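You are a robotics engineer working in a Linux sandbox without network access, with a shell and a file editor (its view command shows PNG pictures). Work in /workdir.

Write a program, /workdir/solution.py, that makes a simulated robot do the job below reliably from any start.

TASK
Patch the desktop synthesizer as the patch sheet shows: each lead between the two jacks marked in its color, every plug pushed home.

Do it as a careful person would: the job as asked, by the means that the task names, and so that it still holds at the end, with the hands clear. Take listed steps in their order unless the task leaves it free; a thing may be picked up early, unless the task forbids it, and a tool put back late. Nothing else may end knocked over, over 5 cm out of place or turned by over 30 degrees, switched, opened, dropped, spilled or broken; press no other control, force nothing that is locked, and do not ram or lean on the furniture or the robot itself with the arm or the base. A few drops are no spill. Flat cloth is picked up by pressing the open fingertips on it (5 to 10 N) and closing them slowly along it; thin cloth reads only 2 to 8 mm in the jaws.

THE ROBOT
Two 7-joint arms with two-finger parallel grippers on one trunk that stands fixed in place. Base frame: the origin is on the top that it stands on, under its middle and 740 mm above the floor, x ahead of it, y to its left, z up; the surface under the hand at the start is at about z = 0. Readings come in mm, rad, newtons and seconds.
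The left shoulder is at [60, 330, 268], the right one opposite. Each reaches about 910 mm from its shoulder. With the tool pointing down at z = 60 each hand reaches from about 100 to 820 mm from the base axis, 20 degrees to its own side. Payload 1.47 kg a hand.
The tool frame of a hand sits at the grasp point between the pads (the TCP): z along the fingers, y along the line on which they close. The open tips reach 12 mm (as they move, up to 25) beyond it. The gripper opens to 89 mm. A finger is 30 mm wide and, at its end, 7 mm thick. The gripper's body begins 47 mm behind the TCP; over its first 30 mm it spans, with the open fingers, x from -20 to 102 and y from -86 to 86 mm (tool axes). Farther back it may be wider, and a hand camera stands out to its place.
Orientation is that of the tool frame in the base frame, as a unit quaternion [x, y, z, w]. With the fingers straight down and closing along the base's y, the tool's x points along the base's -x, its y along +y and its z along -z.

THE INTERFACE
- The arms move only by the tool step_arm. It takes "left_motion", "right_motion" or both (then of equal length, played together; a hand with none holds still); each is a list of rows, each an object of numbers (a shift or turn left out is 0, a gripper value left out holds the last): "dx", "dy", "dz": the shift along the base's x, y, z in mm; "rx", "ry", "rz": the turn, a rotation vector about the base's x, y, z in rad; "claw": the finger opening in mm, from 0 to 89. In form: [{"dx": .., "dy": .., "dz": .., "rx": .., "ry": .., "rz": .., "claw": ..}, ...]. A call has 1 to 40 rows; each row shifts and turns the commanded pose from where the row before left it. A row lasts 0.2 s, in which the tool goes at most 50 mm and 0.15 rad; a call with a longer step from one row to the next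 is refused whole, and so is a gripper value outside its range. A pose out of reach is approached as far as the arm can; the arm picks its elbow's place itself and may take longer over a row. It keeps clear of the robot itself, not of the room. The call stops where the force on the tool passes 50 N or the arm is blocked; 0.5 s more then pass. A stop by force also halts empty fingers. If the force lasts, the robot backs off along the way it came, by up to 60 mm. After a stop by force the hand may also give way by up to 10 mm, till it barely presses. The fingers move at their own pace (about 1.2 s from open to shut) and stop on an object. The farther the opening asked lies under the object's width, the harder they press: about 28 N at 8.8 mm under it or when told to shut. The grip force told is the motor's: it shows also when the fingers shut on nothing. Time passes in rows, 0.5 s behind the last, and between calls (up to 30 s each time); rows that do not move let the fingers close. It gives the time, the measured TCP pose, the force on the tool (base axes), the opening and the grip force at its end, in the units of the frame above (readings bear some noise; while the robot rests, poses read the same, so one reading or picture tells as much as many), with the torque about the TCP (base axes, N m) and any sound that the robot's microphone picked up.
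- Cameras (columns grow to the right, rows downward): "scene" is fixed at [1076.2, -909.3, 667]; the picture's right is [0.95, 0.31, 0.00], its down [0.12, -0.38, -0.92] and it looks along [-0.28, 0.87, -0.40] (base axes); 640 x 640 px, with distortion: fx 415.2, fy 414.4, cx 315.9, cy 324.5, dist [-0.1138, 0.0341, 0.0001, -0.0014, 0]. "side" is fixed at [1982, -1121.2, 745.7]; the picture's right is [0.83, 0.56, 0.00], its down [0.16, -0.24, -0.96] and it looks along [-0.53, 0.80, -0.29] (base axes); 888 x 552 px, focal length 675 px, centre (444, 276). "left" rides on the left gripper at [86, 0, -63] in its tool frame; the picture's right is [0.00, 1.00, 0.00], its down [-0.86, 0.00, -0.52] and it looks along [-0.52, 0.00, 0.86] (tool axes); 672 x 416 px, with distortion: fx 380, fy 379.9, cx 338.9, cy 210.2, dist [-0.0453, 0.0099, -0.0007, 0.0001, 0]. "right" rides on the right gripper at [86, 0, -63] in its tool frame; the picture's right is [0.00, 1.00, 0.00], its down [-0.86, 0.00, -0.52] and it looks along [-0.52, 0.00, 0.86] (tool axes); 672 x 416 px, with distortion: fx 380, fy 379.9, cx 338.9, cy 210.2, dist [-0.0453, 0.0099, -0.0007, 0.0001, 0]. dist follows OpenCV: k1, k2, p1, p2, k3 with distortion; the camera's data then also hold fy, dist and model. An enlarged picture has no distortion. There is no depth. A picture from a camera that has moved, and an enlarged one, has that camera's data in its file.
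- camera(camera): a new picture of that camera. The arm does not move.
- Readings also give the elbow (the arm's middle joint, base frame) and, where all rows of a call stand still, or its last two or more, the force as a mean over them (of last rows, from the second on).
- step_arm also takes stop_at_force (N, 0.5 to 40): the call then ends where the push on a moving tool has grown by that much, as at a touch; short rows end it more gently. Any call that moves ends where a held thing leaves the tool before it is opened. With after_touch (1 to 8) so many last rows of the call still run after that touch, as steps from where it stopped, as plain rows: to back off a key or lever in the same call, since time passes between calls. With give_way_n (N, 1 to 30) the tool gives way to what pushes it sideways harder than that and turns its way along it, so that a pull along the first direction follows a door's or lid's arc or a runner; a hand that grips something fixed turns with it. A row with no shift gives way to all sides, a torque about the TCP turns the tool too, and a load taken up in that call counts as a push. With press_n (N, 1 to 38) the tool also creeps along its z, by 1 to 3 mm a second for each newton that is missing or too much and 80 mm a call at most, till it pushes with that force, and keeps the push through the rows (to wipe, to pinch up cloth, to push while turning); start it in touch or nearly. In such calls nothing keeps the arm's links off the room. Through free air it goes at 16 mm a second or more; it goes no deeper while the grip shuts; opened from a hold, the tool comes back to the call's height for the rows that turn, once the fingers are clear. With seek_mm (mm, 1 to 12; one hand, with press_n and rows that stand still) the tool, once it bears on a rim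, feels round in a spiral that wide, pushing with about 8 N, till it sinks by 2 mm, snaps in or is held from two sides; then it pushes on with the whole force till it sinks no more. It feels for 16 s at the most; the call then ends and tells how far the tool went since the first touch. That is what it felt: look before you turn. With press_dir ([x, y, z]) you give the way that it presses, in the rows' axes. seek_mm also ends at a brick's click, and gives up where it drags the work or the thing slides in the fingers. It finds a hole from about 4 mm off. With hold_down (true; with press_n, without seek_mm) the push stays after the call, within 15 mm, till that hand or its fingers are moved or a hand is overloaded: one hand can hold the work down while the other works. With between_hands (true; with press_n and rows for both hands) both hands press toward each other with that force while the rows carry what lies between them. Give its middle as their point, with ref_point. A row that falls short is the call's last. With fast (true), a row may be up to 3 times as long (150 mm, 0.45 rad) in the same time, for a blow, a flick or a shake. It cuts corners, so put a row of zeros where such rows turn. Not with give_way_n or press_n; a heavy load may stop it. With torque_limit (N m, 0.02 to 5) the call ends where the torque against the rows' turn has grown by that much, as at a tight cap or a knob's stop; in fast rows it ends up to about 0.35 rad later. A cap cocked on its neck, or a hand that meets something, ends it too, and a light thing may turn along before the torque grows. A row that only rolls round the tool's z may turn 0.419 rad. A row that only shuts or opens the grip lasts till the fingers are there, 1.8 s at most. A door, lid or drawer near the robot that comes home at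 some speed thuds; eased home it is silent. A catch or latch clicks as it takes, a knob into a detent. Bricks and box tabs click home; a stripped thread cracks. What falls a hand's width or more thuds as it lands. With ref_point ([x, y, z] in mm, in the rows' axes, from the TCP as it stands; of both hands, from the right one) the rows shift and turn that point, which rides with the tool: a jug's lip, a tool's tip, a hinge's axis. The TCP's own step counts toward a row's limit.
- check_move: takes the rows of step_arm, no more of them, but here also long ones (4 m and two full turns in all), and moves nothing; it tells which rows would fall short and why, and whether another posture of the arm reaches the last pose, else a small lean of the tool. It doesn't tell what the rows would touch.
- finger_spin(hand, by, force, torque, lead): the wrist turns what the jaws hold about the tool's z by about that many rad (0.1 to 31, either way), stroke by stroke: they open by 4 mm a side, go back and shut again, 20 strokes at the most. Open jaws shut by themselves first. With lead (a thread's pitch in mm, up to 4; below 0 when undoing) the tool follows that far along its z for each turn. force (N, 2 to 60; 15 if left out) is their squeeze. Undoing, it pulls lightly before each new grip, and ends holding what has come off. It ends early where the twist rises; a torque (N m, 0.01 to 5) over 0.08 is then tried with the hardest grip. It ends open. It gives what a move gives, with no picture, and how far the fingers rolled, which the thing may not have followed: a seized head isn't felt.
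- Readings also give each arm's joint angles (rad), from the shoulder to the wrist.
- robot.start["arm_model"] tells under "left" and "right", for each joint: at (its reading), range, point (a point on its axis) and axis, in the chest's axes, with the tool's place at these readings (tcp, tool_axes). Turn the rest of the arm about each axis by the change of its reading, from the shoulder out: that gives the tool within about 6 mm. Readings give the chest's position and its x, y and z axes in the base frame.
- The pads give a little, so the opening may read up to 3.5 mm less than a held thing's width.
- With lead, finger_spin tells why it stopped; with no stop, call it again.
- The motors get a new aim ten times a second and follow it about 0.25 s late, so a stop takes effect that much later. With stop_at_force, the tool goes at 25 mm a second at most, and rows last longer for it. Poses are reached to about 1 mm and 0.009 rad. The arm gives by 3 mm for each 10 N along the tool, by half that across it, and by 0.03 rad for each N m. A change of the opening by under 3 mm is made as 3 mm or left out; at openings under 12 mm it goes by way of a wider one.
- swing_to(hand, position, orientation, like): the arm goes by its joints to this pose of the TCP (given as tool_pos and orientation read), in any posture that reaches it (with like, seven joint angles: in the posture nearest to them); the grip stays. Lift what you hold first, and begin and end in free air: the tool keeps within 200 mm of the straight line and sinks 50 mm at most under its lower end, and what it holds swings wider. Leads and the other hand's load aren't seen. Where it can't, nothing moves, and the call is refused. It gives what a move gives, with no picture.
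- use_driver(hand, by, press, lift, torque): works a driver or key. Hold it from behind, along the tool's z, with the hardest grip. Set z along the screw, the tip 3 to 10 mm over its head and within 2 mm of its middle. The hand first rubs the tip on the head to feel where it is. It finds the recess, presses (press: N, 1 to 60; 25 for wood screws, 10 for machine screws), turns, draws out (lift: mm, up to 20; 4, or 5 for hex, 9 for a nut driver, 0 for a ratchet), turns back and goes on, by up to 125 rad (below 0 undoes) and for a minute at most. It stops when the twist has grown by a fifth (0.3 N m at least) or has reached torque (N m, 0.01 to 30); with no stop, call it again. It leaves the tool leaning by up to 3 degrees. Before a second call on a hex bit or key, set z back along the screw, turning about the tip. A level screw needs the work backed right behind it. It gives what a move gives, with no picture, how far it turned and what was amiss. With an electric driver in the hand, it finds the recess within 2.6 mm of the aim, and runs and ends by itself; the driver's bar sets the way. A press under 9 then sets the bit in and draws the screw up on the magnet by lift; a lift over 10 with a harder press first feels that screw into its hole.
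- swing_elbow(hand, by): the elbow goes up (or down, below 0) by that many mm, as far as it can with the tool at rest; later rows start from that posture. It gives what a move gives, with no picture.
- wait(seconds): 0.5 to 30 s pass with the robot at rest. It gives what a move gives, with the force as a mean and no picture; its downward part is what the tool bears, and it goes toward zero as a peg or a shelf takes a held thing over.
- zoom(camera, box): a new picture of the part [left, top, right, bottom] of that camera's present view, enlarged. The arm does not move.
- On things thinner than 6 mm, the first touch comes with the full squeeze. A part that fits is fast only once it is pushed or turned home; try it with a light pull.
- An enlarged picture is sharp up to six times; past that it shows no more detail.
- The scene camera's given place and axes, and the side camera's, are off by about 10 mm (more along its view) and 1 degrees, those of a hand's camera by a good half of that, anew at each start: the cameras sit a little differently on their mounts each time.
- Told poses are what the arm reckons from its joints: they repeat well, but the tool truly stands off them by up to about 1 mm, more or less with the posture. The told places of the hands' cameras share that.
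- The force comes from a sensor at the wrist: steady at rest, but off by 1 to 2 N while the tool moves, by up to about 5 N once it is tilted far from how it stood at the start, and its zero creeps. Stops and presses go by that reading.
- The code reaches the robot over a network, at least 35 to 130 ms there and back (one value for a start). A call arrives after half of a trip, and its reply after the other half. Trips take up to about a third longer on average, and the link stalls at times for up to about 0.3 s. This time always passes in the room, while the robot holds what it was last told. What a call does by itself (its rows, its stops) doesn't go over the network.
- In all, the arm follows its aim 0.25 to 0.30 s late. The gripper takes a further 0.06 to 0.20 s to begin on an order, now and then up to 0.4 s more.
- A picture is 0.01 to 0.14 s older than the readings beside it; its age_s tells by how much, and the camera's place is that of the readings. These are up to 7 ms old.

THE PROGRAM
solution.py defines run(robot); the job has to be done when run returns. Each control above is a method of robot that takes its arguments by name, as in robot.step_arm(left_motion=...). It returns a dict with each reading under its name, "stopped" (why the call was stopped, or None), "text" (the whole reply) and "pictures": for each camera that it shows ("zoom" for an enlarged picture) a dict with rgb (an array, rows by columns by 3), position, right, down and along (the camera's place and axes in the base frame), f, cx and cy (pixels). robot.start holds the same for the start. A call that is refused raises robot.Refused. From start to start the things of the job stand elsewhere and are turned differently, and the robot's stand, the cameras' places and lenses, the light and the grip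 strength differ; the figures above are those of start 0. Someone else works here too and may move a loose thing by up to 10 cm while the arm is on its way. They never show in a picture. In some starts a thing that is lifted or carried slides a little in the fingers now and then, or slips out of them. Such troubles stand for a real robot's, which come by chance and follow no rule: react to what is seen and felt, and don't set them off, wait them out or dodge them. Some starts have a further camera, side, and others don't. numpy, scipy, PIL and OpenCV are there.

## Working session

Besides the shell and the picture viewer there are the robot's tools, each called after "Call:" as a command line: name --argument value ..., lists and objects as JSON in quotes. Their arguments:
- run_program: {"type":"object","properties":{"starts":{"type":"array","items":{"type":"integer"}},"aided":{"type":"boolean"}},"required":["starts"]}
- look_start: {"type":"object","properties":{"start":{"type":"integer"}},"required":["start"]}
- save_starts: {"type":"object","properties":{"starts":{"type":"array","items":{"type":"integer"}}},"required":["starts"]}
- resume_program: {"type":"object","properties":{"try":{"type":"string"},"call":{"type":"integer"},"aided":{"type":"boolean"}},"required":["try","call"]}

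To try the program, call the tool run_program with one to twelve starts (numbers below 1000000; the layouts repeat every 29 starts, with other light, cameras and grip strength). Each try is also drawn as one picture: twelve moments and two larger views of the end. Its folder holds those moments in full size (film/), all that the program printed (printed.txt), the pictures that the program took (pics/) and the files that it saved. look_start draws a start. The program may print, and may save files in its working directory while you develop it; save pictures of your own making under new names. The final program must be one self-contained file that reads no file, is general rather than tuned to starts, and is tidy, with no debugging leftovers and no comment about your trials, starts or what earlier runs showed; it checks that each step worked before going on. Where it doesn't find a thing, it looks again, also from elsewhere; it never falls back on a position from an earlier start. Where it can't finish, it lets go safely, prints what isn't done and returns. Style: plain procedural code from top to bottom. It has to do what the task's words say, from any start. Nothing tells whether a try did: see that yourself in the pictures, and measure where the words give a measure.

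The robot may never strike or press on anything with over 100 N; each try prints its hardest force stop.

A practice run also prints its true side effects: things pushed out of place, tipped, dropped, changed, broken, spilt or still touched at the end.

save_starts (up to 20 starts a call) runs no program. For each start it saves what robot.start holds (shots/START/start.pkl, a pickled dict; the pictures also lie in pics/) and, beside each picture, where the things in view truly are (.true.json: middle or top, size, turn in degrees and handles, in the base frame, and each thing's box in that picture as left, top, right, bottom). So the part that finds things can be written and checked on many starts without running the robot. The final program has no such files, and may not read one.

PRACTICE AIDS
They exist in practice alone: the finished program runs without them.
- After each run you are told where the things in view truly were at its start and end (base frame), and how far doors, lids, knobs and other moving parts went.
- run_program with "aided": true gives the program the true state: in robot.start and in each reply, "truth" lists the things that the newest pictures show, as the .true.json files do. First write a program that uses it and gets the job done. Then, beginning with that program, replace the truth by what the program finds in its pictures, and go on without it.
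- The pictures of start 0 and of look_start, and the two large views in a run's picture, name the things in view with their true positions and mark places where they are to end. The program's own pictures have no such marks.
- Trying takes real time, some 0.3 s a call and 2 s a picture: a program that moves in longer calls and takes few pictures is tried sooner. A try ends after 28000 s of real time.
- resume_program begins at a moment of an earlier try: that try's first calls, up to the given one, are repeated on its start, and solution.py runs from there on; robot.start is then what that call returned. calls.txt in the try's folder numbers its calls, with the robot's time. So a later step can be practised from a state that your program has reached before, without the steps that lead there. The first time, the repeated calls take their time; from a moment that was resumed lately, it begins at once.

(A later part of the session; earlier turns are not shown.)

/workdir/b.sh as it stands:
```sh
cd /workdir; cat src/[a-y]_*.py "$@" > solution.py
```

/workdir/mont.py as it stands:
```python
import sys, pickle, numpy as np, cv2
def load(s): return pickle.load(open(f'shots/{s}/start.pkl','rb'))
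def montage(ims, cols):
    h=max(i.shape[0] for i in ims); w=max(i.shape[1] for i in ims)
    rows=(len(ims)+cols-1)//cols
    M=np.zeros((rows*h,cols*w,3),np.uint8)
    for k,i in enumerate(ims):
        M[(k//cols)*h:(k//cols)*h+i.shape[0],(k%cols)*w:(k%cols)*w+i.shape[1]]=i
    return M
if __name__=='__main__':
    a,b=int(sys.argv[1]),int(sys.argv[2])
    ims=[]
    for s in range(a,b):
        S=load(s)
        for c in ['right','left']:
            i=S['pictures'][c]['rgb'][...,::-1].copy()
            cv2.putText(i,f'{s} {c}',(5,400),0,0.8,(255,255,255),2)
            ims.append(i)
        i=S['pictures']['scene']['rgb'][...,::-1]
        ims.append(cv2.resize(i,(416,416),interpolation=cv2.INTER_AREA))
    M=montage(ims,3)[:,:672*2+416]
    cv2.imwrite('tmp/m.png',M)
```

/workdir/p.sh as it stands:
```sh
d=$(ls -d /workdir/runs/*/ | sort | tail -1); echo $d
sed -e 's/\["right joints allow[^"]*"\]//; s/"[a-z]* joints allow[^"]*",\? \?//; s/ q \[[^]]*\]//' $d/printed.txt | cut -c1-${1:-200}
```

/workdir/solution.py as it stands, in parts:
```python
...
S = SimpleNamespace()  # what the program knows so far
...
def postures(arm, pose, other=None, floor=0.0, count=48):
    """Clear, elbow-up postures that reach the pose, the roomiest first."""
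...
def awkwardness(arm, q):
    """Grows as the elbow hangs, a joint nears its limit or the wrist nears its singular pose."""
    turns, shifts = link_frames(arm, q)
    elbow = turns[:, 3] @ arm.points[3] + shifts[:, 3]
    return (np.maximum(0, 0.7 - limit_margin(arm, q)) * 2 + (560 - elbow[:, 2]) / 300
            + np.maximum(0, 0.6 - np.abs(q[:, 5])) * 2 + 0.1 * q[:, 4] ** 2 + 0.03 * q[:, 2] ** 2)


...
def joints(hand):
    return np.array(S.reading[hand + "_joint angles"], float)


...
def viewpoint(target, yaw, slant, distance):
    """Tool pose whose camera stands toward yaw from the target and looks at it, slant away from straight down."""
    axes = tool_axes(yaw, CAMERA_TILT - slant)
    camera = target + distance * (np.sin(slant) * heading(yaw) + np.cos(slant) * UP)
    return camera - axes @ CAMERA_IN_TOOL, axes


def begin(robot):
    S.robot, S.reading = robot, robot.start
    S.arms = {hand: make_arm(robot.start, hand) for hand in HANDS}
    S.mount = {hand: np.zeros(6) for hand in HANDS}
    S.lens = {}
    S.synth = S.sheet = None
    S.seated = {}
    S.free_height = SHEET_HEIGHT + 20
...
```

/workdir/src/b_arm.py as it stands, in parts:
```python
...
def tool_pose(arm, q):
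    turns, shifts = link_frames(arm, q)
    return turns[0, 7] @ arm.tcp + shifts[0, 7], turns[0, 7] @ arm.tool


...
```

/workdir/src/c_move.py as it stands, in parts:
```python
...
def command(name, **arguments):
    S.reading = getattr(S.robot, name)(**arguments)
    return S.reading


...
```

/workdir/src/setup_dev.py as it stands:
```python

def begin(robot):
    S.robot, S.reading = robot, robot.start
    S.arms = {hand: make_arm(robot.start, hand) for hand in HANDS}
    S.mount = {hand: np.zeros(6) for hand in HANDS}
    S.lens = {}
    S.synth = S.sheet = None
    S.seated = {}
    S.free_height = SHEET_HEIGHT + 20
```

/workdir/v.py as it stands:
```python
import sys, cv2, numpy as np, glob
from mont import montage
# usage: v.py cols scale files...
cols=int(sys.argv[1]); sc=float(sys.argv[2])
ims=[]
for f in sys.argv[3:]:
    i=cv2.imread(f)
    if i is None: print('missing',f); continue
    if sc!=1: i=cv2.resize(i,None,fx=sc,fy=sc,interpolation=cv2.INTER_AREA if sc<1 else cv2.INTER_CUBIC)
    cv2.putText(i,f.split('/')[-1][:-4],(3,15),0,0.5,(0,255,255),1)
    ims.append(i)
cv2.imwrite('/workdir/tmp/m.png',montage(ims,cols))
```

Call:
run_program --starts '[1,2,3,4,9,12,14,17,18,20,25,27]' --aided true

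```text
start 1: the program ran to its end; ended at 22 s after 14 calls; force stops 0; side effects: none; picture: runs/013_start1/film.png
truly, at the start (base frame, mm): red mini lead middle [151.0, 140.0, 11.0]; red mini plug middle [-2.0, 148.0, 14.0], turned 84.0 degrees; red mini plug middle [304.0, 131.0, 14.0], turned -96.0 degrees; orange mini lead middle [155.0, 203.0, 11.0]; orange mini plug middle [1.0, 212.0, 14.0], turned 84.0 degrees; orange mini plug middle [308.0, 195.0, 14.0], turned -96.0 degrees; yellow mini lead middle [169.0, -490.0, 11.0]; yellow mini plug middle [15.0, -485.0, 14.0], turned 86.0 degrees; yellow mini plug middle [322.0, -495.0, 14.0], turned -94.0 degrees; green mini lead middle [153.0, 172.0, 11.0]; green mini plug middle [0.0, 180.0, 14.0], turned 84.0 degrees; green mini plug middle [306.0, 163.0, 14.0], turned -96.0 degrees; blue mini lead middle [167.0, -554.0, 11.0]; blue mini plug middle [13.0, -549.0, 14.0], turned 86.0 degrees; blue mini plug middle [320.0, -559.0, 14.0], turned -94.0 degrees; purple mini lead middle [149.0, 108.0, 11.0]
truly, at the end (base frame, mm): red mini lead middle [151.0, 140.0, 11.0]; red mini plug middle [-2.0, 148.0, 14.0], turned 84.0 degrees; red mini plug middle [304.0, 131.0, 14.0], turned -96.0 degrees; orange mini lead middle [155.0, 203.0, 11.0]; orange mini plug middle [1.0, 212.0, 14.0], turned 84.0 degrees; orange mini plug middle [308.0, 195.0, 14.0], turned -96.0 degrees; yellow mini lead middle [169.0, -490.0, 11.0]; yellow mini plug middle [15.0, -485.0, 14.0], turned 86.0 degrees; yellow mini plug middle [322.0, -495.0, 14.0], turned -94.0 degrees; green mini lead middle [153.0, 172.0, 11.0]; green mini plug middle [0.0, 180.0, 14.0], turned 84.0 degrees; green mini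 plug middle [306.0, 163.0, 14.0], turned -96.0 degrees; blue mini lead middle [167.0, -554.0, 11.0]; blue mini plug middle [13.0, -549.0, 14.0], turned 86.0 degrees; blue mini plug middle [320.0, -559.0, 14.0], turned -94.0 degrees; purple mini lead middle [149.0, 108.0, 11.0]
left True [ 0.654 -0.963  0.033  1.998 -0.302  1.662  0.583] 10.6
right True [ 0.4   -0.979  0.094  2.009 -0.162  1.616  0.426] 15.4
time_s: 22.4
left_tool_pos: [256.2, 633.7, 416.4]
left_orientation: [0.94, 0.342, 0.002, -0.002]
left_wrist_force: [0.1, 0.0, 0.2]
left_ft_torque: [-0.01, 0.01, 0.0]
left_grip_width: 24.1
left_grip_force: 0.1
left_joint angles: [-1.018, -0.353, 0.014, 1.854, 0.005, 1.635, -0.305]
left_elbow: [33.0, 285.1, 560.8]
right_tool_pos: [254.1, -635.4, 415.8]
right_orientation: [0.939, -0.344, 0.0, 0.001]
right_wrist_force: [0.7, 1.1, 0.2]
right_ft_torque: [-0.18, 0.1, 0.02]
right_grip_width: 24.1
right_grip_force: 0.0
right_joint angles: [-1.018, -0.349, 0.012, 1.85, 0.002, 1.639, -0.305]
right_elbow: [33.9, -286.8, 561.0]
chest position: [0.1, -0.1, 268.0]
chest axes: [[1.0, -0.0001, 0.0], [0.0001, 1.0, 0.0], [0.0, 0.0, 1.0]]
head pan, tilt: [-0.482, 1.192]

start 2: the program ran to its end; ended at 35 s after 16 calls; force stops 0; side effects: patch sheet is still touched; picture: runs/013_start2/film.png
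truly, at the start (base frame, mm): red mini lead middle [507.0, -374.0, 11.0]; red mini plug middle [660.0, -372.0, 14.0], turned -92.0 degrees; red mini plug middle [353.0, -376.0, 14.0], turned 88.0 degrees; orange mini lead middle [508.0, -438.0, 11.0]; orange mini plug middle [661.0, -436.0, 14.0], turned -92.0 degrees; orange mini plug middle [354.0, -440.0, 14.0], turned 88.0 degrees; yellow mini lead middle [485.0, 234.0, 11.0]; yellow mini plug middle [638.0, 234.0, 14.0], turned -92.0 degrees; green mini lead middle [507.0, -406.0, 11.0]; green mini plug middle [661.0, -404.0, 14.0], turned -92.0 degrees; green mini plug middle [354.0, -408.0, 14.0], turned 88.0 degrees; blue mini lead middle [485.0, 298.0, 11.0]; blue mini plug middle [638.0, 298.0, 14.0], turned -92.0 degrees; purple mini lead middle [506.0, -342.0, 11.0]; purple mini plug middle [660.0, -340.0, 14.0], turned -92.0 degrees; purple mini plug middle [353.0, -344.0, 14.0], turned 88.0 degrees
truly, at the end (base frame, mm): red mini lead middle [507.0, -374.0, 11.0]; red mini plug middle [660.0, -372.0, 14.0], turned -92.0 degrees; red mini plug middle [353.0, -376.0, 14.0], turned 88.0 degrees; orange mini lead middle [508.0, -438.0, 11.0]; orange mini plug middle [661.0, -436.0, 14.0], turned -92.0 degrees; orange mini plug middle [354.0, -440.0, 14.0], turned 88.0 degrees; yellow mini lead middle [486.0, 234.0, 11.0]; yellow mini plug middle [639.0, 234.0, 14.0], turned -90.0 degrees; yellow mini plug middle [332.0, 234.0, 14.0], turned 89.0 degrees; green mini lead middle [507.0, -406.0, 11.0]; green mini plug middle [661.0, -404.0, 14.0], turned -92.0 degrees; green mini plug middle [354.0, -408.0, 14.0], turned 88.0 degrees; blue mini lead middle [486.0, 298.0, 11.0]; blue mini plug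 middle [639.0, 298.0, 14.0], turned -90.0 degrees; blue mini plug middle [332.0, 298.0, 14.0], turned 89.0 degrees; purple mini lead middle [506.0, -342.0, 11.0]
left True [ 0.822 -0.459 -0.023  1.541  2.751 -1.653 -2.456] 13.3
right True [ 0.84  -0.459 -0.031  1.538  2.745 -1.655 -2.45 ] 21.8
time_s: 35.3
left_tool_pos: [255.6, 633.7, 416.2]
left_orientation: [0.939, 0.344, 0.0, -0.002]
left_wrist_force: [-0.1, 0.0, 0.0]
left_ft_torque: [0.01, -0.01, 0.0]
left_grip_width: 23.5
left_grip_force: 0.0
left_joint angles: [-1.021, -0.353, 0.017, 1.852, 0.003, 1.639, -0.302]
left_elbow: [33.9, 284.9, 561.0]
right_tool_pos: [256.0, -634.1, 416.0]
right_orientation: [0.939, -0.344, 0.001, 0.001]
right_wrist_force: [-0.3, 0.0, 0.1]
right_ft_torque: [0.0, -0.04, 0.0]
right_grip_width: 24.0
right_grip_force: 0.0
right_joint angles: [-1.018, -0.353, 0.016, 1.852, 0.003, 1.637, -0.302]
right_elbow: [34.1, -285.9, 561.0]
chest position: [-0.0, -0.1, 268.0]
chest axes: [[1.0, 0.0, 0.0], [0.0, 1.0, 0.0], [0.0, 0.0, 1.0]]

start 3: the program ran to its end; ended at 25 s after 14 calls; force stops 0; side effects: none; picture: runs/013_start3/film.png
truly, at the start (base frame, mm): red mini lead middle [164.0, 128.0, 11.0]; red mini plug middle [10.0, 134.0, 14.0], turned 85.0 degrees; red mini plug middle [317.0, 122.0, 14.0], turned -95.0 degrees; orange mini lead middle [166.0, 192.0, 11.0]; orange mini plug middle [13.0, 198.0, 14.0], turned 85.0 degrees; orange mini plug middle [320.0, 186.0, 14.0], turned -95.0 degrees; yellow mini lead middle [165.0, -484.0, 11.0]; yellow mini plug middle [11.0, -484.0, 14.0], turned 88.0 degrees; yellow mini plug middle [318.0, -484.0, 14.0], turned -92.0 degrees; green mini lead middle [165.0, 160.0, 11.0]; green mini plug middle [12.0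, 166.0, 14.0], turned 85.0 degrees; green mini plug middle [318.0, 154.0, 14.0], turned -95.0 degrees; blue mini lead middle [165.0, -548.0, 11.0]; blue mini plug middle [11.0, -548.0, 14.0], turned 88.0 degrees; blue mini plug middle [318.0, -548.0, 14.0], turned -92.0 degrees; purple mini lead middle [162.0, 96.0, 11.0]
truly, at the end (base frame, mm): red mini lead middle [164.0, 128.0, 11.0]; red mini plug middle [10.0, 134.0, 14.0], turned 85.0 degrees; red mini plug middle [317.0, 122.0, 14.0], turned -95.0 degrees; orange mini lead middle [166.0, 192.0, 11.0]; orange mini plug middle [13.0, 198.0, 14.0], turned 85.0 degrees; orange mini plug middle [320.0, 186.0, 14.0], turned -95.0 degrees; yellow mini lead middle [165.0, -484.0, 11.0]; yellow mini plug middle [11.0, -484.0, 14.0], turned 88.0 degrees; yellow mini plug middle [318.0, -484.0, 14.0], turned -92.0 degrees; green mini lead middle [165.0, 160.0, 11.0]; green mini plug middle [12.0, 166.0, 14.0], turned 85.0 degrees; green mini plug middle [318.0, 154.0, 14.0], turned -95.0 degrees; blue mini lead middle [165.0, -548.0, 11.0]; blue mini plug middle [11.0, -548.0, 14.0], turned 88.0 degrees; blue mini plug middle [318.0, -548.0, 14.0], turned -92.0 degrees; purple mini lead middle [162.0, 96.0, 11.0]
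left True [ 0.651 -0.96   0.037  1.995 -0.302  1.665  0.581] 11.7
right True [ 0.405 -0.974  0.091  2.005 -0.162  1.621  0.426] 16.6
time_s: 24.9
left_tool_pos: [255.5, 634.0, 415.8]
left_orientation: [0.939, 0.344, 0.0, -0.001]
left_wrist_force: [0.2, -0.1, 0.2]
left_ft_torque: [0.01, 0.02, 0.0]
left_grip_width: 24.4
left_grip_force: 0.0
left_joint angles: [-1.025, -0.351, 0.021, 1.852, 0.005, 1.637, -0.304]
left_elbow: [34.1, 285.2, 560.9]
right_tool_pos: [255.1, -634.4, 416.3]
right_orientation: [0.939, -0.343, 0.0, 0.0]
right_wrist_force: [-0.6, 0.2, 0.1]
right_ft_torque: [-0.03, -0.09, -0.01]
right_grip_width: 24.0
right_grip_force: 0.1
right_joint angles: [-1.023, -0.349, 0.016, 1.848, 0.005, 1.642, -0.307]
right_elbow: [34.1, -286.0, 560.8]
chest position: [-0.1, -0.1, 268.0]
chest axes: [[1.0, 0.0, 0.0], [0.0, 1.0, 0.0], [0.0, 0.0, 1.0]]

start 4: the program ran to its end; ended at 27 s after 15 calls; force stops 0; side effects: none; picture: runs/013_start4/film.png
truly, at the start (base frame, mm): red mini lead middle [142.0, 440.0, 11.0]; red mini plug middle [-12.0, 439.0, 14.0], turned 88.0 degrees; red mini plug middle [295.0, 440.0, 14.0], turned -93.0 degrees; orange mini lead middle [142.0, 504.0, 11.0]; orange mini plug middle [-12.0, 503.0, 14.0], turned 88.0 degrees; orange mini plug middle [295.0, 504.0, 14.0], turned -92.0 degrees; yellow mini lead middle [165.0, -184.0, 11.0]; yellow mini plug middle [11.0, -184.0, 14.0], turned 88.0 degrees; yellow mini plug middle [318.0, -184.0, 14.0], turned -92.0 degrees; green mini lead middle [142.0, 472.0, 11.0]; green mini plug middle [-12.0, 471.0, 14.0], turned 88.0 degrees; green mini plug middle [295.0, 472.0, 14.0], turned -92.0 degrees; blue mini lead middle [165.0, -248.0, 11.0]; blue mini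 plug middle [11.0, -248.0, 14.0], turned 88.0 degrees; blue mini plug middle [318.0, -248.0, 14.0], turned -92.0 degrees; purple mini lead middle [142.0, 408.0, 11.0]
truly, at the end (base frame, mm): red mini lead middle [142.0, 440.0, 11.0]; red mini plug middle [-12.0, 439.0, 14.0], turned 88.0 degrees; red mini plug middle [295.0, 440.0, 14.0], turned -93.0 degrees; orange mini lead middle [142.0, 504.0, 11.0]; orange mini plug middle [-12.0, 503.0, 14.0], turned 88.0 degrees; orange mini plug middle [295.0, 504.0, 14.0], turned -92.0 degrees; yellow mini lead middle [165.0, -184.0, 11.0]; yellow mini plug middle [11.0, -184.0, 14.0], turned 88.0 degrees; yellow mini plug middle [318.0, -184.0, 14.0], turned -92.0 degrees; green mini lead middle [142.0, 472.0, 11.0]; green mini plug middle [-12.0, 471.0, 14.0], turned 88.0 degrees; green mini plug middle [295.0, 472.0, 14.0], turned -92.0 degrees; blue mini lead middle [165.0, -248.0, 11.0]; blue mini plug middle [11.0, -248.0, 14.0], turned 88.0 degrees; blue mini plug middle [318.0, -248.0, 14.0], turned -92.0 degrees; purple mini lead middle [142.0, 408.0, 11.0]
right True [ 0.848 -0.457 -0.03   1.543  2.737 -1.656 -2.44 ] 12.6
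left True [ 0.517 -0.965  0.065  1.997 -0.227  1.642  0.496] 16.6
time_s: 27.1
left_tool_pos: [255.3, 633.5, 416.2]
left_orientation: [0.94, 0.342, 0.001, -0.001]
left_wrist_force: [0.1, -0.4, 0.0]
left_ft_torque: [0.07, 0.01, 0.0]
left_grip_width: 24.4
left_grip_force: 0.0
left_joint angles: [-1.016, -0.351, 0.014, 1.852, 0.003, 1.641, -0.304]
left_elbow: [33.2, 285.8, 561.0]
right_tool_pos: [252.9, -634.7, 415.5]
right_orientation: [0.938, -0.346, 0.002, -0.002]
right_wrist_force: [-0.6, -0.2, 0.2]
right_ft_torque: [0.01, -0.05, 0.01]
right_grip_width: 23.7
right_grip_force: 0.1
right_joint angles: [-1.021, -0.353, 0.009, 1.854, 0.009, 1.641, -0.305]
right_elbow: [32.9, -286.2, 560.8]
chest position: [-0.1, 0.1, 268.0]
chest axes: [[1.0, -0.0001, 0.0], [0.0001, 1.0, 0.0], [0.0, 0.0, 1.0]]
head pan, tilt: [0.339, 1.19]

start 9: the program ran to its end; ended at 24 s after 14 calls; force stops 0; side effects: none; picture: runs/013_start9/film.png
truly, at the start (base frame, mm): red mini plug middle [309.0, 129.0, 14.0], turned -96.0 degrees; orange mini plug middle [313.0, 193.0, 14.0], turned -96.0 degrees; yellow mini lead middle [165.0, -484.0, 11.0]; yellow mini plug middle [11.0, -484.0, 14.0], turned 88.0 degrees; yellow mini plug middle [318.0, -484.0, 14.0], turned -92.0 degrees; green mini plug middle [311.0, 161.0, 14.0], turned -96.0 degrees; blue mini lead middle [165.0, -548.0, 11.0]; blue mini plug middle [11.0, -548.0, 14.0], turned 88.0 degrees; blue mini plug middle [318.0, -548.0, 14.0], turned -92.0 degrees; purple mini plug middle [307.0, 97.0, 14.0], turned -96.0 degrees; pink mini lead middle [165.0, -516.0, 11.0]; pink mini plug middle [11.0, -516.0, 14.0], turned 88.0 degrees; pink mini plug middle [318.0, -516.0, 14.0], turned -92.0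 degrees; white mini lead middle [165.0, -452.0, 11.0]; white mini plug middle [11.0, -452.0, 14.0], turned 87.0 degrees; white mini plug middle [318.0, -452.0, 14.0], turned -93.0 degrees
truly, at the end (base frame, mm): red mini lead middle [156.0, 139.0, 11.0]; red mini plug middle [309.0, 129.0, 14.0], turned -96.0 degrees; orange mini lead middle [160.0, 203.0, 11.0]; orange mini plug middle [7.0, 212.0, 14.0], turned 84.0 degrees; orange mini plug middle [313.0, 193.0, 14.0], turned -96.0 degrees; yellow mini lead middle [165.0, -484.0, 11.0]; yellow mini plug middle [11.0, -484.0, 14.0], turned 88.0 degrees; yellow mini plug middle [318.0, -484.0, 14.0], turned -92.0 degrees; green mini lead middle [158.0, 171.0, 11.0]; green mini plug middle [5.0, 180.0, 14.0], turned 84.0 degrees; green mini plug middle [311.0, 161.0, 14.0], turned -96.0 degrees; blue mini lead middle [165.0, -548.0, 11.0]; blue mini plug middle [11.0, -548.0, 14.0], turned 88.0 degrees; blue mini plug middle [318.0, -548.0, 14.0], turned -92.0 degrees; purple mini lead middle [154.0, 107.0, 11.0]; purple mini plug middle [307.0, 97.0, 14.0], turned -96.0 degrees
left True [ 0.653 -0.96   0.035  1.995 -0.304  1.665  0.583] 10.4
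right True [ 0.401 -0.977  0.093  2.005 -0.162  1.62   0.426] 15.2
time_s: 23.8
left_tool_pos: [256.4, 634.2, 416.1]
left_orientation: [0.94, 0.342, 0.0, 0.0]
left_wrist_force: [0.1, 0.0, 0.0]
left_ft_torque: [0.0, 0.01, 0.0]
left_grip_width: 24.4
left_grip_force: 0.1
left_joint angles: [-1.016, -0.347, 0.014, 1.848, 0.005, 1.641, -0.304]
left_elbow: [34.1, 286.9, 561.1]
right_tool_pos: [255.7, -633.4, 416.6]
right_orientation: [0.94, -0.341, 0.001, 0.0]
right_wrist_force: [0.0, 0.1, 0.1]
right_ft_torque: [0.0, -0.01, 0.0]
right_grip_width: 24.1
right_grip_force: 0.1
right_joint angles: [-1.018, -0.353, 0.014, 1.85, 0.005, 1.641, -0.307]
right_elbow: [34.1, -286.0, 561.0]
chest position: [0.1, 0.2, 268.0]
chest axes: [[1.0, 0.0, 0.0], [0.0, 1.0, 0.0], [0.0, 0.0, 1.0]]

start 12: the program ran to its end; ended at 29 s after 15 calls; force stops 0; side effects: none; picture: runs/013_start12/film.png
truly, at the start (base frame, mm): red mini lead middle [164.0, 448.0, 11.0]; red mini plug middle [11.0, 447.0, 14.0], turned 88.0 degrees; red mini plug middle [318.0, 448.0, 14.0], turned -92.0 degrees; orange mini lead middle [164.0, 511.0, 11.0]; orange mini plug middle [10.0, 511.0, 14.0], turned 88.0 degrees; orange mini plug middle [317.0, 512.0, 14.0], turned -92.0 degrees; yellow mini lead middle [165.0, -184.0, 11.0]; yellow mini plug middle [12.0, -184.0, 14.0], turned 88.0 degrees; yellow mini plug middle [318.0, -184.0, 14.0], turned -92.0 degrees; green mini lead middle [164.0, 480.0, 11.0]; green mini plug middle [10.0, 479.0, 14.0], turned 88.0 degrees; green mini plug middle [317.0, 480.0, 14.0], turned -92.0 degrees; blue mini lead middle [165.0, -248.0, 11.0]; blue mini plug middle [12.0, -248.0, 14.0], turned 88.0 degrees; blue mini plug middle [318.0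, -248.0, 14.0], turned -92.0 degrees; purple mini lead middle [164.0, 415.0, 11.0]
truly, at the end (base frame, mm): red mini lead middle [164.0, 448.0, 11.0]; red mini plug middle [11.0, 447.0, 14.0], turned 88.0 degrees; red mini plug middle [318.0, 448.0, 14.0], turned -92.0 degrees; orange mini lead middle [164.0, 511.0, 11.0]; orange mini plug middle [10.0, 511.0, 14.0], turned 88.0 degrees; orange mini plug middle [317.0, 512.0, 14.0], turned -92.0 degrees; yellow mini lead middle [165.0, -184.0, 11.0]; yellow mini plug middle [12.0, -184.0, 14.0], turned 88.0 degrees; yellow mini plug middle [318.0, -184.0, 14.0], turned -92.0 degrees; green mini lead middle [164.0, 480.0, 11.0]; green mini plug middle [10.0, 479.0, 14.0], turned 88.0 degrees; green mini plug middle [317.0, 480.0, 14.0], turned -92.0 degrees; blue mini lead middle [165.0, -248.0, 11.0]; blue mini plug middle [12.0, -248.0, 14.0], turned 88.0 degrees; blue mini plug middle [318.0, -248.0, 14.0], turned -92.0 degrees; purple mini lead middle [164.0, 415.0, 11.0]
right True [ 0.827 -0.461 -0.026  1.541  2.749 -1.653 -2.457] 12.3
left True [ 0.653 -0.958  0.035  1.993 -0.302  1.667  0.581] 17.9
time_s: 28.4
left_tool_pos: [255.1, 634.1, 416.1]
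left_orientation: [0.939, 0.343, 0.0, 0.0]
left_wrist_force: [0.1, 0.0, 0.1]
left_ft_torque: [0.0, 0.03, 0.0]
left_grip_width: 24.0
left_grip_force: 0.0
left_joint angles: [-1.016, -0.349, 0.012, 1.848, 0.003, 1.642, -0.304]
left_elbow: [34.0, 286.9, 560.8]
right_tool_pos: [256.9, -633.2, 416.5]
right_orientation: [0.94, -0.341, 0.0, 0.003]
right_wrist_force: [0.1, -0.2, -0.2]
right_ft_torque: [0.05, 0.0, 0.02]
right_grip_width: 24.0
right_grip_force: 0.1
right_joint angles: [-1.007, -0.351, 0.01, 1.85, 0.0, 1.641, -0.3]
right_elbow: [33.0, -286.2, 561.1]
chest position: [0.1, 0.2, 268.2]
chest axes: [[1.0, 0.0, 0.0], [0.0, 1.0, 0.0], [0.0, 0.0, 1.0]]
head pan, tilt: [0.367, 1.201]

start 14: the program ran to its end; ended at 29 s after 15 calls; force stops 0; side effects: patch sheet is still touched; picture: runs/013_start14/film.png
truly, at the start (base frame, mm): red mini lead middle [487.0, -375.0, 11.0]; red mini plug middle [640.0, -375.0, 14.0], turned -92.0 degrees; red mini plug middle [333.0, -376.0, 14.0], turned 88.0 degrees; orange mini lead middle [487.0, -439.0, 11.0]; orange mini plug middle [640.0, -439.0, 14.0], turned -92.0 degrees; orange mini plug middle [333.0, -440.0, 14.0], turned 88.0 degrees; yellow mini lead middle [485.0, 234.0, 11.0]; yellow mini plug middle [638.0, 234.0, 14.0], turned -92.0 degrees; yellow mini plug middle [332.0, 234.0, 14.0], turned 88.0 degrees; green mini lead middle [487.0, -407.0, 11.0]; green mini plug middle [640.0, -407.0, 14.0], turned -92.0 degrees; green mini plug middle [333.0, -408.0, 14.0], turned 88.0 degrees; blue mini lead middle [485.0, 298.0, 11.0]; blue mini plug middle [638.0, 298.0, 14.0], turned -92.0 degrees; blue mini plug middle [332.0, 298.0, 14.0], turned 88.0 degrees; purple mini lead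 middle [486.0, -343.0, 11.0]
truly, at the end (base frame, mm): red mini lead middle [487.0, -375.0, 11.0]; red mini plug middle [640.0, -375.0, 14.0], turned -92.0 degrees; red mini plug middle [333.0, -376.0, 14.0], turned 88.0 degrees; orange mini lead middle [487.0, -439.0, 11.0]; orange mini plug middle [640.0, -439.0, 14.0], turned -92.0 degrees; orange mini plug middle [333.0, -440.0, 14.0], turned 88.0 degrees; yellow mini lead middle [486.0, 234.0, 11.0]; yellow mini plug middle [639.0, 234.0, 14.0], turned -90.0 degrees; yellow mini plug middle [332.0, 234.0, 14.0], turned 89.0 degrees; green mini lead middle [487.0, -407.0, 11.0]; green mini plug middle [640.0, -407.0, 14.0], turned -92.0 degrees; green mini plug middle [333.0, -408.0, 14.0], turned 88.0 degrees; blue mini lead middle [486.0, 298.0, 11.0]; blue mini plug middle [639.0, 298.0, 14.0], turned -90.0 degrees; blue mini plug middle [332.0, 298.0, 14.0], turned 89.0 degrees; purple mini lead middle [486.0, -343.0, 11.0]
left True [ 0.827 -0.456 -0.026  1.538  2.749 -1.656 -2.457] 13.6
right True [ 0.499 -0.969  0.073  2.004 -0.22   1.635  0.49 ] 18.8
time_s: 29.4
left_tool_pos: [254.7, 634.2, 416.1]
left_orientation: [0.939, 0.343, 0.002, 0.001]
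left_wrist_force: [0.2, -0.3, 0.0]
left_ft_torque: [0.05, 0.05, 0.0]
left_grip_width: 24.0
left_grip_force: 0.0
left_joint angles: [-1.014, -0.351, 0.007, 1.852, 0.007, 1.639, -0.307]
left_elbow: [33.0, 286.0, 560.8]
right_tool_pos: [255.8, -633.2, 416.4]
right_orientation: [0.94, -0.341, -0.001, -0.001]
right_wrist_force: [0.1, -0.1, -0.1]
right_ft_torque: [0.02, 0.01, 0.01]
right_grip_width: 24.3
right_grip_force: 0.0
right_joint angles: [-1.014, -0.349, 0.012, 1.848, 0.005, 1.644, -0.307]
right_elbow: [34.2, -287.0, 561.1]
chest position: [-0.2, 0.1, 268.0]
chest axes: [[1.0, 0.0, 0.0], [0.0, 1.0, 0.0], [0.0, 0.0, 1.0]]

start 17: the program ran to its end; ended at 28 s after 15 calls; force stops 0; side effects: patch sheet is still touched; picture: runs/013_start17/film.png
truly, at the start (base frame, mm): red mini lead middle [502.0, -382.0, 11.0]; red mini plug middle [655.0, -384.0, 14.0], turned -93.0 degrees; red mini plug middle [348.0, -380.0, 14.0], turned 86.0 degrees; orange mini lead middle [501.0, -446.0, 11.0]; orange mini plug middle [654.0, -448.0, 14.0], turned -93.0 degrees; orange mini plug middle [347.0, -444.0, 14.0], turned 87.0 degrees; yellow mini lead middle [485.0, 234.0, 11.0]; yellow mini plug middle [638.0, 234.0, 14.0], turned -92.0 degrees; yellow mini plug middle [332.0, 234.0, 14.0], turned 88.0 degrees; green mini lead middle [501.0, -414.0, 11.0]; green mini plug middle [655.0, -416.0, 14.0], turned -93.0 degrees; green mini plug middle [348.0, -412.0, 14.0], turned 87.0 degrees; blue mini lead middle [485.0, 298.0, 11.0]; blue mini plug middle [638.0, 298.0, 14.0], turned -92.0 degrees; blue mini plug middle [332.0, 298.0, 14.0], turned 88.0 degrees; purple mini lead middle [502.0, -350.0, 11.0]
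truly, at the end (base frame, mm): red mini lead middle [502.0, -382.0, 11.0]; red mini plug middle [655.0, -384.0, 14.0], turned -93.0 degrees; red mini plug middle [348.0, -380.0, 14.0], turned 86.0 degrees; orange mini lead middle [501.0, -446.0, 11.0]; orange mini plug middle [654.0, -448.0, 14.0], turned -93.0 degrees; orange mini plug middle [347.0, -444.0, 14.0], turned 87.0 degrees; yellow mini lead middle [485.0, 234.0, 11.0]; yellow mini plug middle [638.0, 234.0, 14.0], turned -92.0 degrees; yellow mini plug middle [332.0, 234.0, 14.0], turned 88.0 degrees; green mini lead middle [501.0, -414.0, 11.0]; green mini plug middle [655.0, -416.0, 14.0], turned -93.0 degrees; green mini plug middle [348.0, -412.0, 14.0], turned 87.0 degrees; blue mini lead middle [485.0, 298.0, 11.0]; blue mini plug middle [638.0, 298.0, 14.0], turned -92.0 degrees; blue mini plug middle [332.0, 298.0, 14.0], turned 88.0 degrees; purple mini lead middle [502.0, -350.0, 11.0]
left True [ 0.805 -0.454 -0.017  1.532  2.759 -1.655 -2.466] 12.2
right True [ 0.518 -0.97   0.068  2.005 -0.23   1.635  0.504] 17.2
time_s: 27.6
left_tool_pos: [256.8, 633.4, 416.7]
left_orientation: [0.939, 0.343, 0.003, -0.002]
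left_wrist_force: [0.0, 0.1, 0.0]
left_ft_torque: [-0.01, 0.01, 0.02]
left_grip_width: 23.7
left_grip_force: 0.1
left_joint angles: [-1.016, -0.353, 0.016, 1.852, 0.005, 1.635, -0.302]
left_elbow: [32.9, 284.8, 561.0]
right_tool_pos: [254.7, -634.6, 415.8]
right_orientation: [0.94, -0.341, 0.002, 0.001]
right_wrist_force: [-0.1, 0.1, -0.1]
right_ft_torque: [-0.02, 0.0, 0.0]
right_grip_width: 24.0
right_grip_force: 0.0
right_joint angles: [-1.016, -0.353, 0.01, 1.854, 0.005, 1.637, -0.309]
right_elbow: [32.9, -286.0, 560.9]
chest position: [0.0, 0.0, 268.0]
chest axes: [[1.0, -0.0001, 0.0], [0.0001, 1.0, 0.0], [0.0, 0.0, 1.0]]

start 18: the program ran to its end; ended at 37 s after 17 calls; force stops 0; side effects: none; picture: runs/013_start18/film.png
truly, at the start (base frame, mm): red mini lead middle [484.0, -297.0, 11.0]; red mini plug middle [638.0, -299.0, 14.0], turned -93.0 degrees; orange mini lead middle [483.0, -361.0, 11.0]; orange mini plug middle [637.0, -363.0, 14.0], turned -93.0 degrees; yellow mini lead middle [482.0, 331.0, 11.0]; yellow mini plug middle [635.0, 323.0, 14.0], turned -96.0 degrees; green mini lead middle [484.0, -329.0, 11.0]; green mini plug middle [637.0, -331.0, 14.0], turned -93.0 degrees; blue mini lead middle [485.0, 395.0, 11.0]; blue mini plug middle [638.0, 386.0, 14.0], turned -96.0 degrees; purple mini lead middle [485.0, -265.0, 11.0]; purple mini plug middle [638.0, -267.0, 14.0], turned -93.0 degrees; pink mini lead middle [483.0, 363.0, 11.0]; pink mini plug middle [637.0, 355.0, 14.0], turned -96.0 degrees; white mini lead middle [480.0, 299.0, 11.0]; white mini plug middle [633.0, 291.0, 14.0], turned -96.0 degrees
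truly, at the end (base frame, mm): red mini lead middle [484.0, -297.0, 11.0]; red mini plug middle [638.0, -299.0, 14.0], turned -93.0 degrees; red mini plug middle [331.0, -295.0, 14.0], turned 87.0 degrees; orange mini lead middle [483.0, -361.0, 11.0]; orange mini plug middle [330.0, -359.0, 14.0], turned 87.0 degrees; yellow mini lead middle [482.0, 331.0, 11.0]; yellow mini plug middle [635.0, 323.0, 14.0], turned -96.0 degrees; yellow mini plug middle [328.0, 340.0, 14.0], turned 84.0 degrees; green mini lead middle [484.0, -329.0, 11.0]; green mini plug middle [330.0, -327.0, 14.0], turned 87.0 degrees; blue mini lead middle [485.0, 395.0, 11.0]; blue mini plug middle [638.0, 386.0, 14.0], turned -96.0 degrees; blue mini plug middle [332.0, 404.0, 14.0], turned 84.0 degrees; purple mini lead middle [485.0, -265.0, 11.0]; purple mini plug middle [638.0, -267.0, 14.0], turned -93.0 degrees; purple mini plug middle [331.0, -263.0, 14.0], turned 87.0 degrees
left True [ 0.813 -0.457 -0.021  1.539  2.754 -1.653 -2.459] 14.0
right True [ 0.817 -0.461 -0.024  1.541  2.756 -1.649 -2.459] 23.8
time_s: 37.4
left_tool_pos: [254.6, 633.8, 416.2]
left_orientation: [0.94, 0.342, 0.0, -0.001]
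left_wrist_force: [-0.2, 0.2, 0.0]
left_ft_torque: [-0.03, -0.01, -0.02]
left_grip_width: 23.6
left_grip_force: 0.1
left_joint angles: [-1.016, -0.351, 0.012, 1.85, 0.002, 1.642, -0.305]
left_elbow: [33.0, 286.2, 561.2]
right_tool_pos: [255.6, -633.7, 416.1]
right_orientation: [0.94, -0.342, 0.0, 0.0]
right_wrist_force: [-0.1, -0.6, -0.1]
right_ft_torque: [0.09, -0.02, 0.0]
right_grip_width: 23.9
right_grip_force: 0.2
right_joint angles: [-1.011, -0.347, 0.009, 1.848, 0.003, 1.642, -0.304]
right_elbow: [33.9, -286.9, 560.9]
chest position: [-0.2, -0.0, 268.1]
chest axes: [[1.0, 0.0, 0.0], [0.0, 1.0, 0.0], [0.0, 0.0, 1.0]]

start 20: the program ran to its end; ended at 25 s after 14 calls; force stops 0; side effects: patch sheet is still touched; picture: runs/013_start20/film.png
truly, at the start (base frame, mm): red mini lead middle [485.0, -274.0, 11.0]; red mini plug middle [638.0, -274.0, 14.0], turned -93.0 degrees; red mini plug middle [332.0, -274.0, 14.0], turned 87.0 degrees; orange mini lead middle [485.0, -338.0, 11.0]; orange mini plug middle [638.0, -338.0, 14.0], turned -92.0 degrees; orange mini plug middle [332.0, -338.0, 14.0], turned 88.0 degrees; yellow mini lead middle [481.0, 331.0, 11.0]; yellow mini plug middle [634.0, 331.0, 14.0], turned -92.0 degrees; yellow mini plug middle [327.0, 331.0, 14.0], turned 88.0 degrees; green mini lead middle [485.0, -306.0, 11.0]; green mini plug middle [638.0, -306.0, 14.0], turned -93.0 degrees; green mini plug middle [332.0, -306.0, 14.0], turned 87.0 degrees; blue mini lead middle [481.0, 395.0, 11.0]; blue mini plug middle [634.0, 395.0, 14.0], turned -92.0 degrees; blue mini plug middle [327.0, 395.0, 14.0], turned 88.0 degrees; purple mini lead middle [485.0, -242.0, 11.0]
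truly, at the end (base frame, mm): red mini lead middle [485.0, -274.0, 11.0]; red mini plug middle [638.0, -274.0, 14.0], turned -93.0 degrees; red mini plug middle [332.0, -274.0, 14.0], turned 87.0 degrees; orange mini lead middle [485.0, -338.0, 11.0]; orange mini plug middle [638.0, -338.0, 14.0], turned -92.0 degrees; orange mini plug middle [332.0, -338.0, 14.0], turned 88.0 degrees; yellow mini lead middle [481.0, 331.0, 11.0]; yellow mini plug middle [634.0, 331.0, 14.0], turned -92.0 degrees; yellow mini plug middle [327.0, 331.0, 14.0], turned 88.0 degrees; green mini lead middle [485.0, -306.0, 11.0]; green mini plug middle [638.0, -306.0, 14.0], turned -93.0 degrees; green mini plug middle [332.0, -306.0, 14.0], turned 87.0 degrees; blue mini lead middle [481.0, 395.0, 11.0]; blue mini plug middle [634.0, 395.0, 14.0], turned -92.0 degrees; blue mini plug middle [327.0, 395.0, 14.0], turned 88.0 degrees; purple mini lead middle [485.0, -242.0, 11.0]
left True [ 0.653 -0.963  0.035  1.998 -0.304  1.663  0.583] 10.9
right True [ 0.155 -1.     0.145  2.009 -0.016  1.602  0.264] 15.7
time_s: 25.1
left_tool_pos: [255.5, 633.5, 416.4]
left_orientation: [0.94, 0.342, 0.003, 0.0]
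left_wrist_force: [-0.2, -0.1, -0.1]
left_ft_torque: [0.03, -0.04, -0.02]
left_grip_width: 24.3
left_grip_force: 0.0
left_joint angles: [-1.021, -0.354, 0.016, 1.854, 0.009, 1.637, -0.307]
left_elbow: [33.0, 285.0, 561.0]
right_tool_pos: [256.6, -633.7, 415.9]
right_orientation: [0.94, -0.342, 0.001, 0.0]
right_wrist_force: [-0.2, -0.2, 0.0]
right_ft_torque: [0.02, -0.02, 0.0]
right_grip_width: 23.7
right_grip_force: 0.0
right_joint angles: [-1.018, -0.349, 0.016, 1.85, 0.005, 1.639, -0.304]
right_elbow: [34.0, -285.8, 561.1]
chest position: [0.1, -0.0, 268.1]
chest axes: [[1.0, 0.0, 0.0], [0.0, 1.0, 0.0], [0.0, 0.0, 1.0]]

start 25: the program ran to its end; ended at 27 s after 15 calls; force stops 0; side effects: none; picture: runs/013_start25/film.png
truly, at the start (base frame, mm): red mini lead middle [156.0, 444.0, 11.0]; red mini plug middle [3.0, 449.0, 14.0], turned 85.0 degrees; red mini plug middle [310.0, 439.0, 14.0], turned -95.0 degrees; orange mini lead middle [158.0, 508.0, 11.0]; orange mini plug middle [5.0, 513.0, 14.0], turned 86.0 degrees; orange mini plug middle [312.0, 503.0, 14.0], turned -94.0 degrees; yellow mini lead middle [165.0, -184.0, 11.0]; yellow mini plug middle [11.0, -184.0, 14.0], turned 88.0 degrees; yellow mini plug middle [318.0, -184.0, 14.0], turned -92.0 degrees; green mini lead middle [157.0, 476.0, 11.0]; green mini plug middle [4.0, 481.0, 14.0], turned 86.0 degrees; green mini plug middle [311.0, 471.0, 14.0], turned -94.0 degrees; blue mini lead middle [165.0, -248.0, 11.0]; blue mini plug middle [11.0, -248.0, 14.0], turned 88.0 degrees; blue mini plug middle [318.0, -248.0, 14.0], turned -92.0 degrees; purple mini lead middle [155.0, 412.0, 11.0]
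truly, at the end (base frame, mm): red mini lead middle [156.0, 444.0, 11.0]; red mini plug middle [3.0, 449.0, 14.0], turned 85.0 degrees; red mini plug middle [310.0, 439.0, 14.0], turned -95.0 degrees; orange mini lead middle [158.0, 508.0, 11.0]; orange mini plug middle [5.0, 513.0, 14.0], turned 86.0 degrees; orange mini plug middle [312.0, 503.0, 14.0], turned -94.0 degrees; yellow mini lead middle [165.0, -184.0, 11.0]; yellow mini plug middle [11.0, -184.0, 14.0], turned 88.0 degrees; yellow mini plug middle [318.0, -184.0, 14.0], turned -92.0 degrees; green mini lead middle [157.0, 476.0, 11.0]; green mini plug middle [4.0, 481.0, 14.0], turned 86.0 degrees; green mini plug middle [311.0, 471.0, 14.0], turned -94.0 degrees; blue mini lead middle [165.0, -248.0, 11.0]; blue mini plug middle [11.0, -248.0, 14.0], turned 88.0 degrees; blue mini plug middle [318.0, -248.0, 14.0], turned -92.0 degrees; purple mini lead middle [155.0, 412.0, 11.0]
right True [ 0.855 -0.457 -0.035  1.541  2.735 -1.66  -2.44 ] 12.1
left True [ 0.429 -0.976  0.086  2.007 -0.176  1.623  0.436] 15.9
time_s: 27.2
left_tool_pos: [255.3, 633.4, 416.1]
left_orientation: [0.94, 0.342, 0.002, -0.002]
left_wrist_force: [0.1, -0.2, 0.0]
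left_ft_torque: [0.03, 0.02, 0.0]
left_grip_width: 23.9
left_grip_force: 0.1
left_joint angles: [-1.019, -0.354, 0.016, 1.855, 0.005, 1.635, -0.305]
left_elbow: [32.9, 285.1, 560.9]
right_tool_pos: [255.9, -634.0, 416.5]
right_orientation: [0.939, -0.343, 0.001, 0.0]
right_wrist_force: [0.1, -0.1, 0.1]
right_ft_torque: [0.0, -0.01, 0.01]
right_grip_width: 23.6
right_grip_force: 0.1
right_joint angles: [-1.021, -0.349, 0.017, 1.848, 0.005, 1.642, -0.302]
right_elbow: [34.2, -286.1, 561.1]
chest position: [-0.1, -0.0, 268.0]
chest axes: [[1.0, 0.0, 0.0], [0.0, 1.0, 0.0], [0.0, 0.0, 1.0]]
head pan, tilt: [0.346, 1.201]

start 27: the program ran to its end; ended at 23 s after 14 calls; force stops 0; side effects: none; picture: runs/013_start27/film.png
truly, at the start (base frame, mm): red mini lead middle [149.0, 134.0, 11.0]; red mini plug middle [-4.0, 144.0, 14.0], turned 84.0 degrees; red mini plug middle [302.0, 124.0, 14.0], turned -96.0 degrees; orange mini lead middle [154.0, 198.0, 11.0]; orange mini plug middle [0.0, 208.0, 14.0], turned 84.0 degrees; orange mini plug middle [307.0, 188.0, 14.0], turned -96.0 degrees; yellow mini lead middle [165.0, -484.0, 11.0]; yellow mini plug middle [11.0, -484.0, 14.0], turned 88.0 degrees; yellow mini plug middle [318.0, -484.0, 14.0], turned -92.0 degrees; green mini lead middle [151.0, 166.0, 11.0]; green mini plug middle [-2.0, 176.0, 14.0], turned 84.0 degrees; green mini plug middle [305.0, 156.0, 14.0], turned -96.0 degrees; blue mini lead middle [165.0, -548.0, 11.0]; blue mini plug middle [11.0, -548.0, 14.0], turned 88.0 degrees; blue mini plug middle [318.0, -548.0, 14.0], turned -92.0 degrees; purple mini lead middle [147.0, 102.0, 11.0]
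truly, at the end (base frame, mm): red mini lead middle [149.0, 134.0, 11.0]; red mini plug middle [-4.0, 144.0, 14.0], turned 84.0 degrees; red mini plug middle [302.0, 124.0, 14.0], turned -96.0 degrees; orange mini lead middle [154.0, 198.0, 11.0]; orange mini plug middle [0.0, 208.0, 14.0], turned 84.0 degrees; orange mini plug middle [307.0, 188.0, 14.0], turned -96.0 degrees; yellow mini lead middle [165.0, -484.0, 11.0]; yellow mini plug middle [11.0, -484.0, 14.0], turned 88.0 degrees; yellow mini plug middle [318.0, -484.0, 14.0], turned -92.0 degrees; green mini lead middle [151.0, 166.0, 11.0]; green mini plug middle [-2.0, 176.0, 14.0], turned 84.0 degrees; green mini plug middle [305.0, 156.0, 14.0], turned -96.0 degrees; blue mini lead middle [165.0, -548.0, 11.0]; blue mini plug middle [11.0, -548.0, 14.0], turned 88.0 degrees; blue mini plug middle [318.0, -548.0, 14.0], turned -92.0 degrees; purple mini lead middle [147.0, 102.0, 11.0]
left True [ 0.154 -1.     0.145  2.007 -0.014  1.604  0.26 ] 10.7
right True [ 0.401 -0.974  0.091  2.005 -0.162  1.621  0.422] 16.1
time_s: 23.2
left_tool_pos: [255.4, 633.6, 416.1]
left_orientation: [0.94, 0.342, 0.0, 0.001]
left_wrist_force: [-0.1, 0.0, -0.1]
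left_ft_torque: [0.0, -0.01, 0.01]
left_grip_width: 24.3
left_grip_force: 0.1
left_joint angles: [-1.025, -0.347, 0.019, 1.847, 0.007, 1.644, -0.309]
left_elbow: [35.0, 286.1, 560.9]
right_tool_pos: [254.3, -635.4, 415.8]
right_orientation: [0.939, -0.343, 0.003, 0.001]
right_wrist_force: [0.0, 0.0, -0.1]
right_ft_torque: [-0.02, 0.02, 0.0]
right_grip_width: 24.0
right_grip_force: 0.0
right_joint angles: [-1.019, -0.353, 0.01, 1.854, 0.005, 1.634, -0.309]
right_elbow: [33.0, -286.1, 560.8]
chest position: [0.1, -0.1, 267.9]
chest axes: [[1.0, -0.0001, 0.0], [0.0001, 1.0, 0.0], [0.0, 0.0, 1.0]]
head pan, tilt: [-0.365, 1.211]
```

```bash
cd /workdir; ls runs; ./p.sh | head -8
```

```text
003_start0
004_start0
005_start0
006_start0
007_start0
008_start0
009_start0
010_start0
011_start0
012_start0
013_start1
013_start12
013_start14
013_start17
013_start18
013_start2
013_start20
013_start25
013_start27
013_start3
013_start4
013_start9
/workdir/runs/013_start9/
left True [ 0.653 -0.96   0.035  1.995 -0.304  1.665  0.583] 10.4
right True [ 0.401 -0.977  0.093  2.005 -0.162  1.62   0.426] 15.2
time_s: 23.8
left_tool_pos: [256.4, 634.2, 416.1]
left_orientation: [0.94, 0.342, 0.0, 0.0]
left_wrist_force: [0.1, 0.0, 0.0]
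left_ft_torque: [0.0, 0.01, 0.0]
```

```bash
cd /workdir; cat runs/013_start18/calls.txt | tr '\n' ';'; cat > tmp/t2.py <<'EOF'
import sys; sys.path.insert(0,'/workdir')
import pickle,time,numpy as np
import solution as m
np.set_printoptions(precision=2,suppress=True,linewidth=150)
class R: pass
for s,h,side in((18,'left',1),(18,'right',-1),(4,'right',-1),(1,'left',1)):
    r=R(); r.start=pickle.load(open(f'/workdir/shots/{s}/start.pkl','rb')); m.begin(r)
    A=m.S.arms[h]
    q=m.postures(A,m.viewpoint(np.array([310,side*250,0]),0,0,640),floor=285)
    cost = m.awkwardness(A, q) + 0.25 * np.linalg.norm(q - m.joints(h), axis=1)
    print(s,h,m.joints(h),q[cost.argmin()])
EOF
python3 tmp/t2.py; ls runs/013_start20/film; python3 v.py 2 1 runs/013_start20/film/$(ls runs/013_start20/film | tail -1) runs/013_start14/film/$(ls runs/013_start14/film | tail -1)
```

```text
1 1.1 s step_arm;2 2.9 s step_arm;3 4.5 s step_arm;4 6.6 s step_arm;5 9.0 s swing_to;6 14.0 s swing_to;7 15.8 s swing_to;8 17.5 s swing_to;9 23.8 s swing_to;10 23.9 s camera;11 24.1 s camera;12 26.2 s swing_to;13 28.3 s swing_to;14 30.3 s swing_to;15 32.5 s swing_to;16 34.5 s swing_to;17 37.4 s swing_to;18 left [ 0.39  0.07  0.26  1.76 -0.02  1.31 -2.48] [ 0.09 -1.01  0.16  2.01  0.03  1.6   0.22]
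18 right [ 0.51  0.57 -0.69  1.43  0.37  1.28  2.92] [ 0.85 -0.96 -0.01  1.98 -0.41  1.72  0.7 ]
4 right [ 0.62  0.16  0.09  1.5  -0.02  1.48 -2.44] [ 0.16 -1.    0.14  2.01 -0.02  1.6   0.26]
1 left [ 0.86 -0.3  -0.21  2.11 -0.06  1.33 -2.46] [ 0.16 -1.    0.14  2.01 -0.02  1.6   0.27]
00_0s.png
01_0s.png
02_6s.png
03_6s.png
04_11s.png
05_11s.png
06_16s.png
07_16s.png
08_23s.png
09_23s.png
10_25s.png
11_25s.png
```

View /workdir/tmp/m.png

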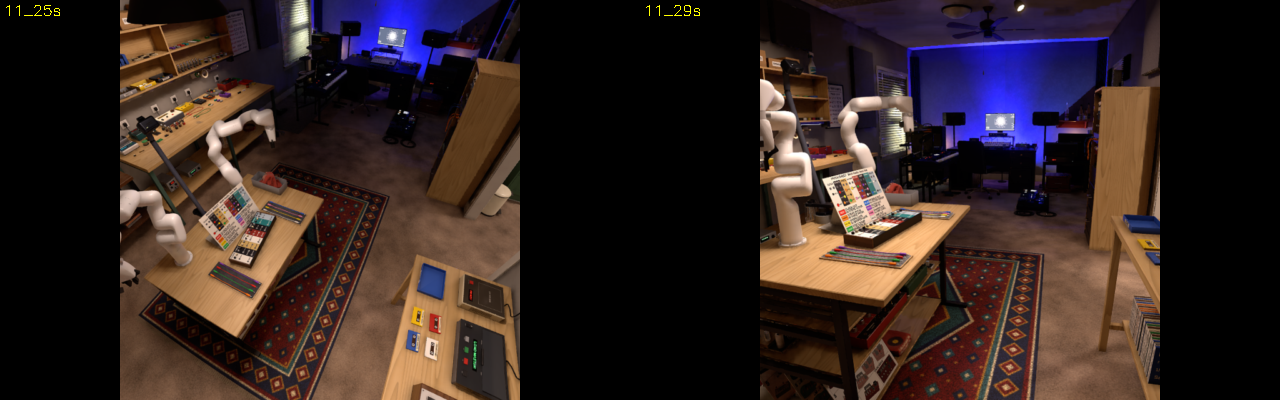

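```bash
cd /workdir; cat > dev/log.py <<'EOF'
import pickle, builtins
np.set_printoptions(precision=2,suppress=True,linewidth=170)
_log=open('log.txt','w')
def print(*a):
    builtins.print('%6.1f'%S.reading['time_s'],*a,file=_log,flush=True)
EOF
cat > dev/t_sw.py <<'EOF'
def sw(hand,q,tag=''):
    q=np.array(q,float); position, axes = tool_pose(S.arms[hand], q); t=S.reading['time_s']
    try:
        r=command("swing_to", hand=hand, position=position.tolist(), orientation=Rotation.from_matrix(axes).as_quat().tolist(), like=q.tolist())
        print(tag,q,'->',joints(hand)-q,'%.1f'%(r['time_s']-t),position.round(),[l for l in r['text'].split('\n') if not l.startswith(('left','right','chest','time_s'))])
    except S.robot.Refused as e: print(tag,q,'refused',e)
def run(robot):
    begin(robot); h='left'
    q0=joints(h); g=np.array([0.09,-1.01,0.16,2.01,0.03,1.6,0.22])
    for n in (2,4,8):
        for q in np.linspace(q0,g,n+1)[1:]: sw(h,q,n)
        for q in np.linspace(joints(h),q0,5)[1:]: sw(h,q,'back')
EOF
./b.sh src/setup_dev.py dev/log.py dev/t_sw.py; cat > l.sh <<'EOF'
d=$(ls -d /workdir/runs/*${1}/ | sort | tail -1); echo $d; cut -c1-${2:-200} $d/log.txt; tail -15 $d/printed.txt
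EOF
chmod +x l.sh
```

```text
(no output)
```

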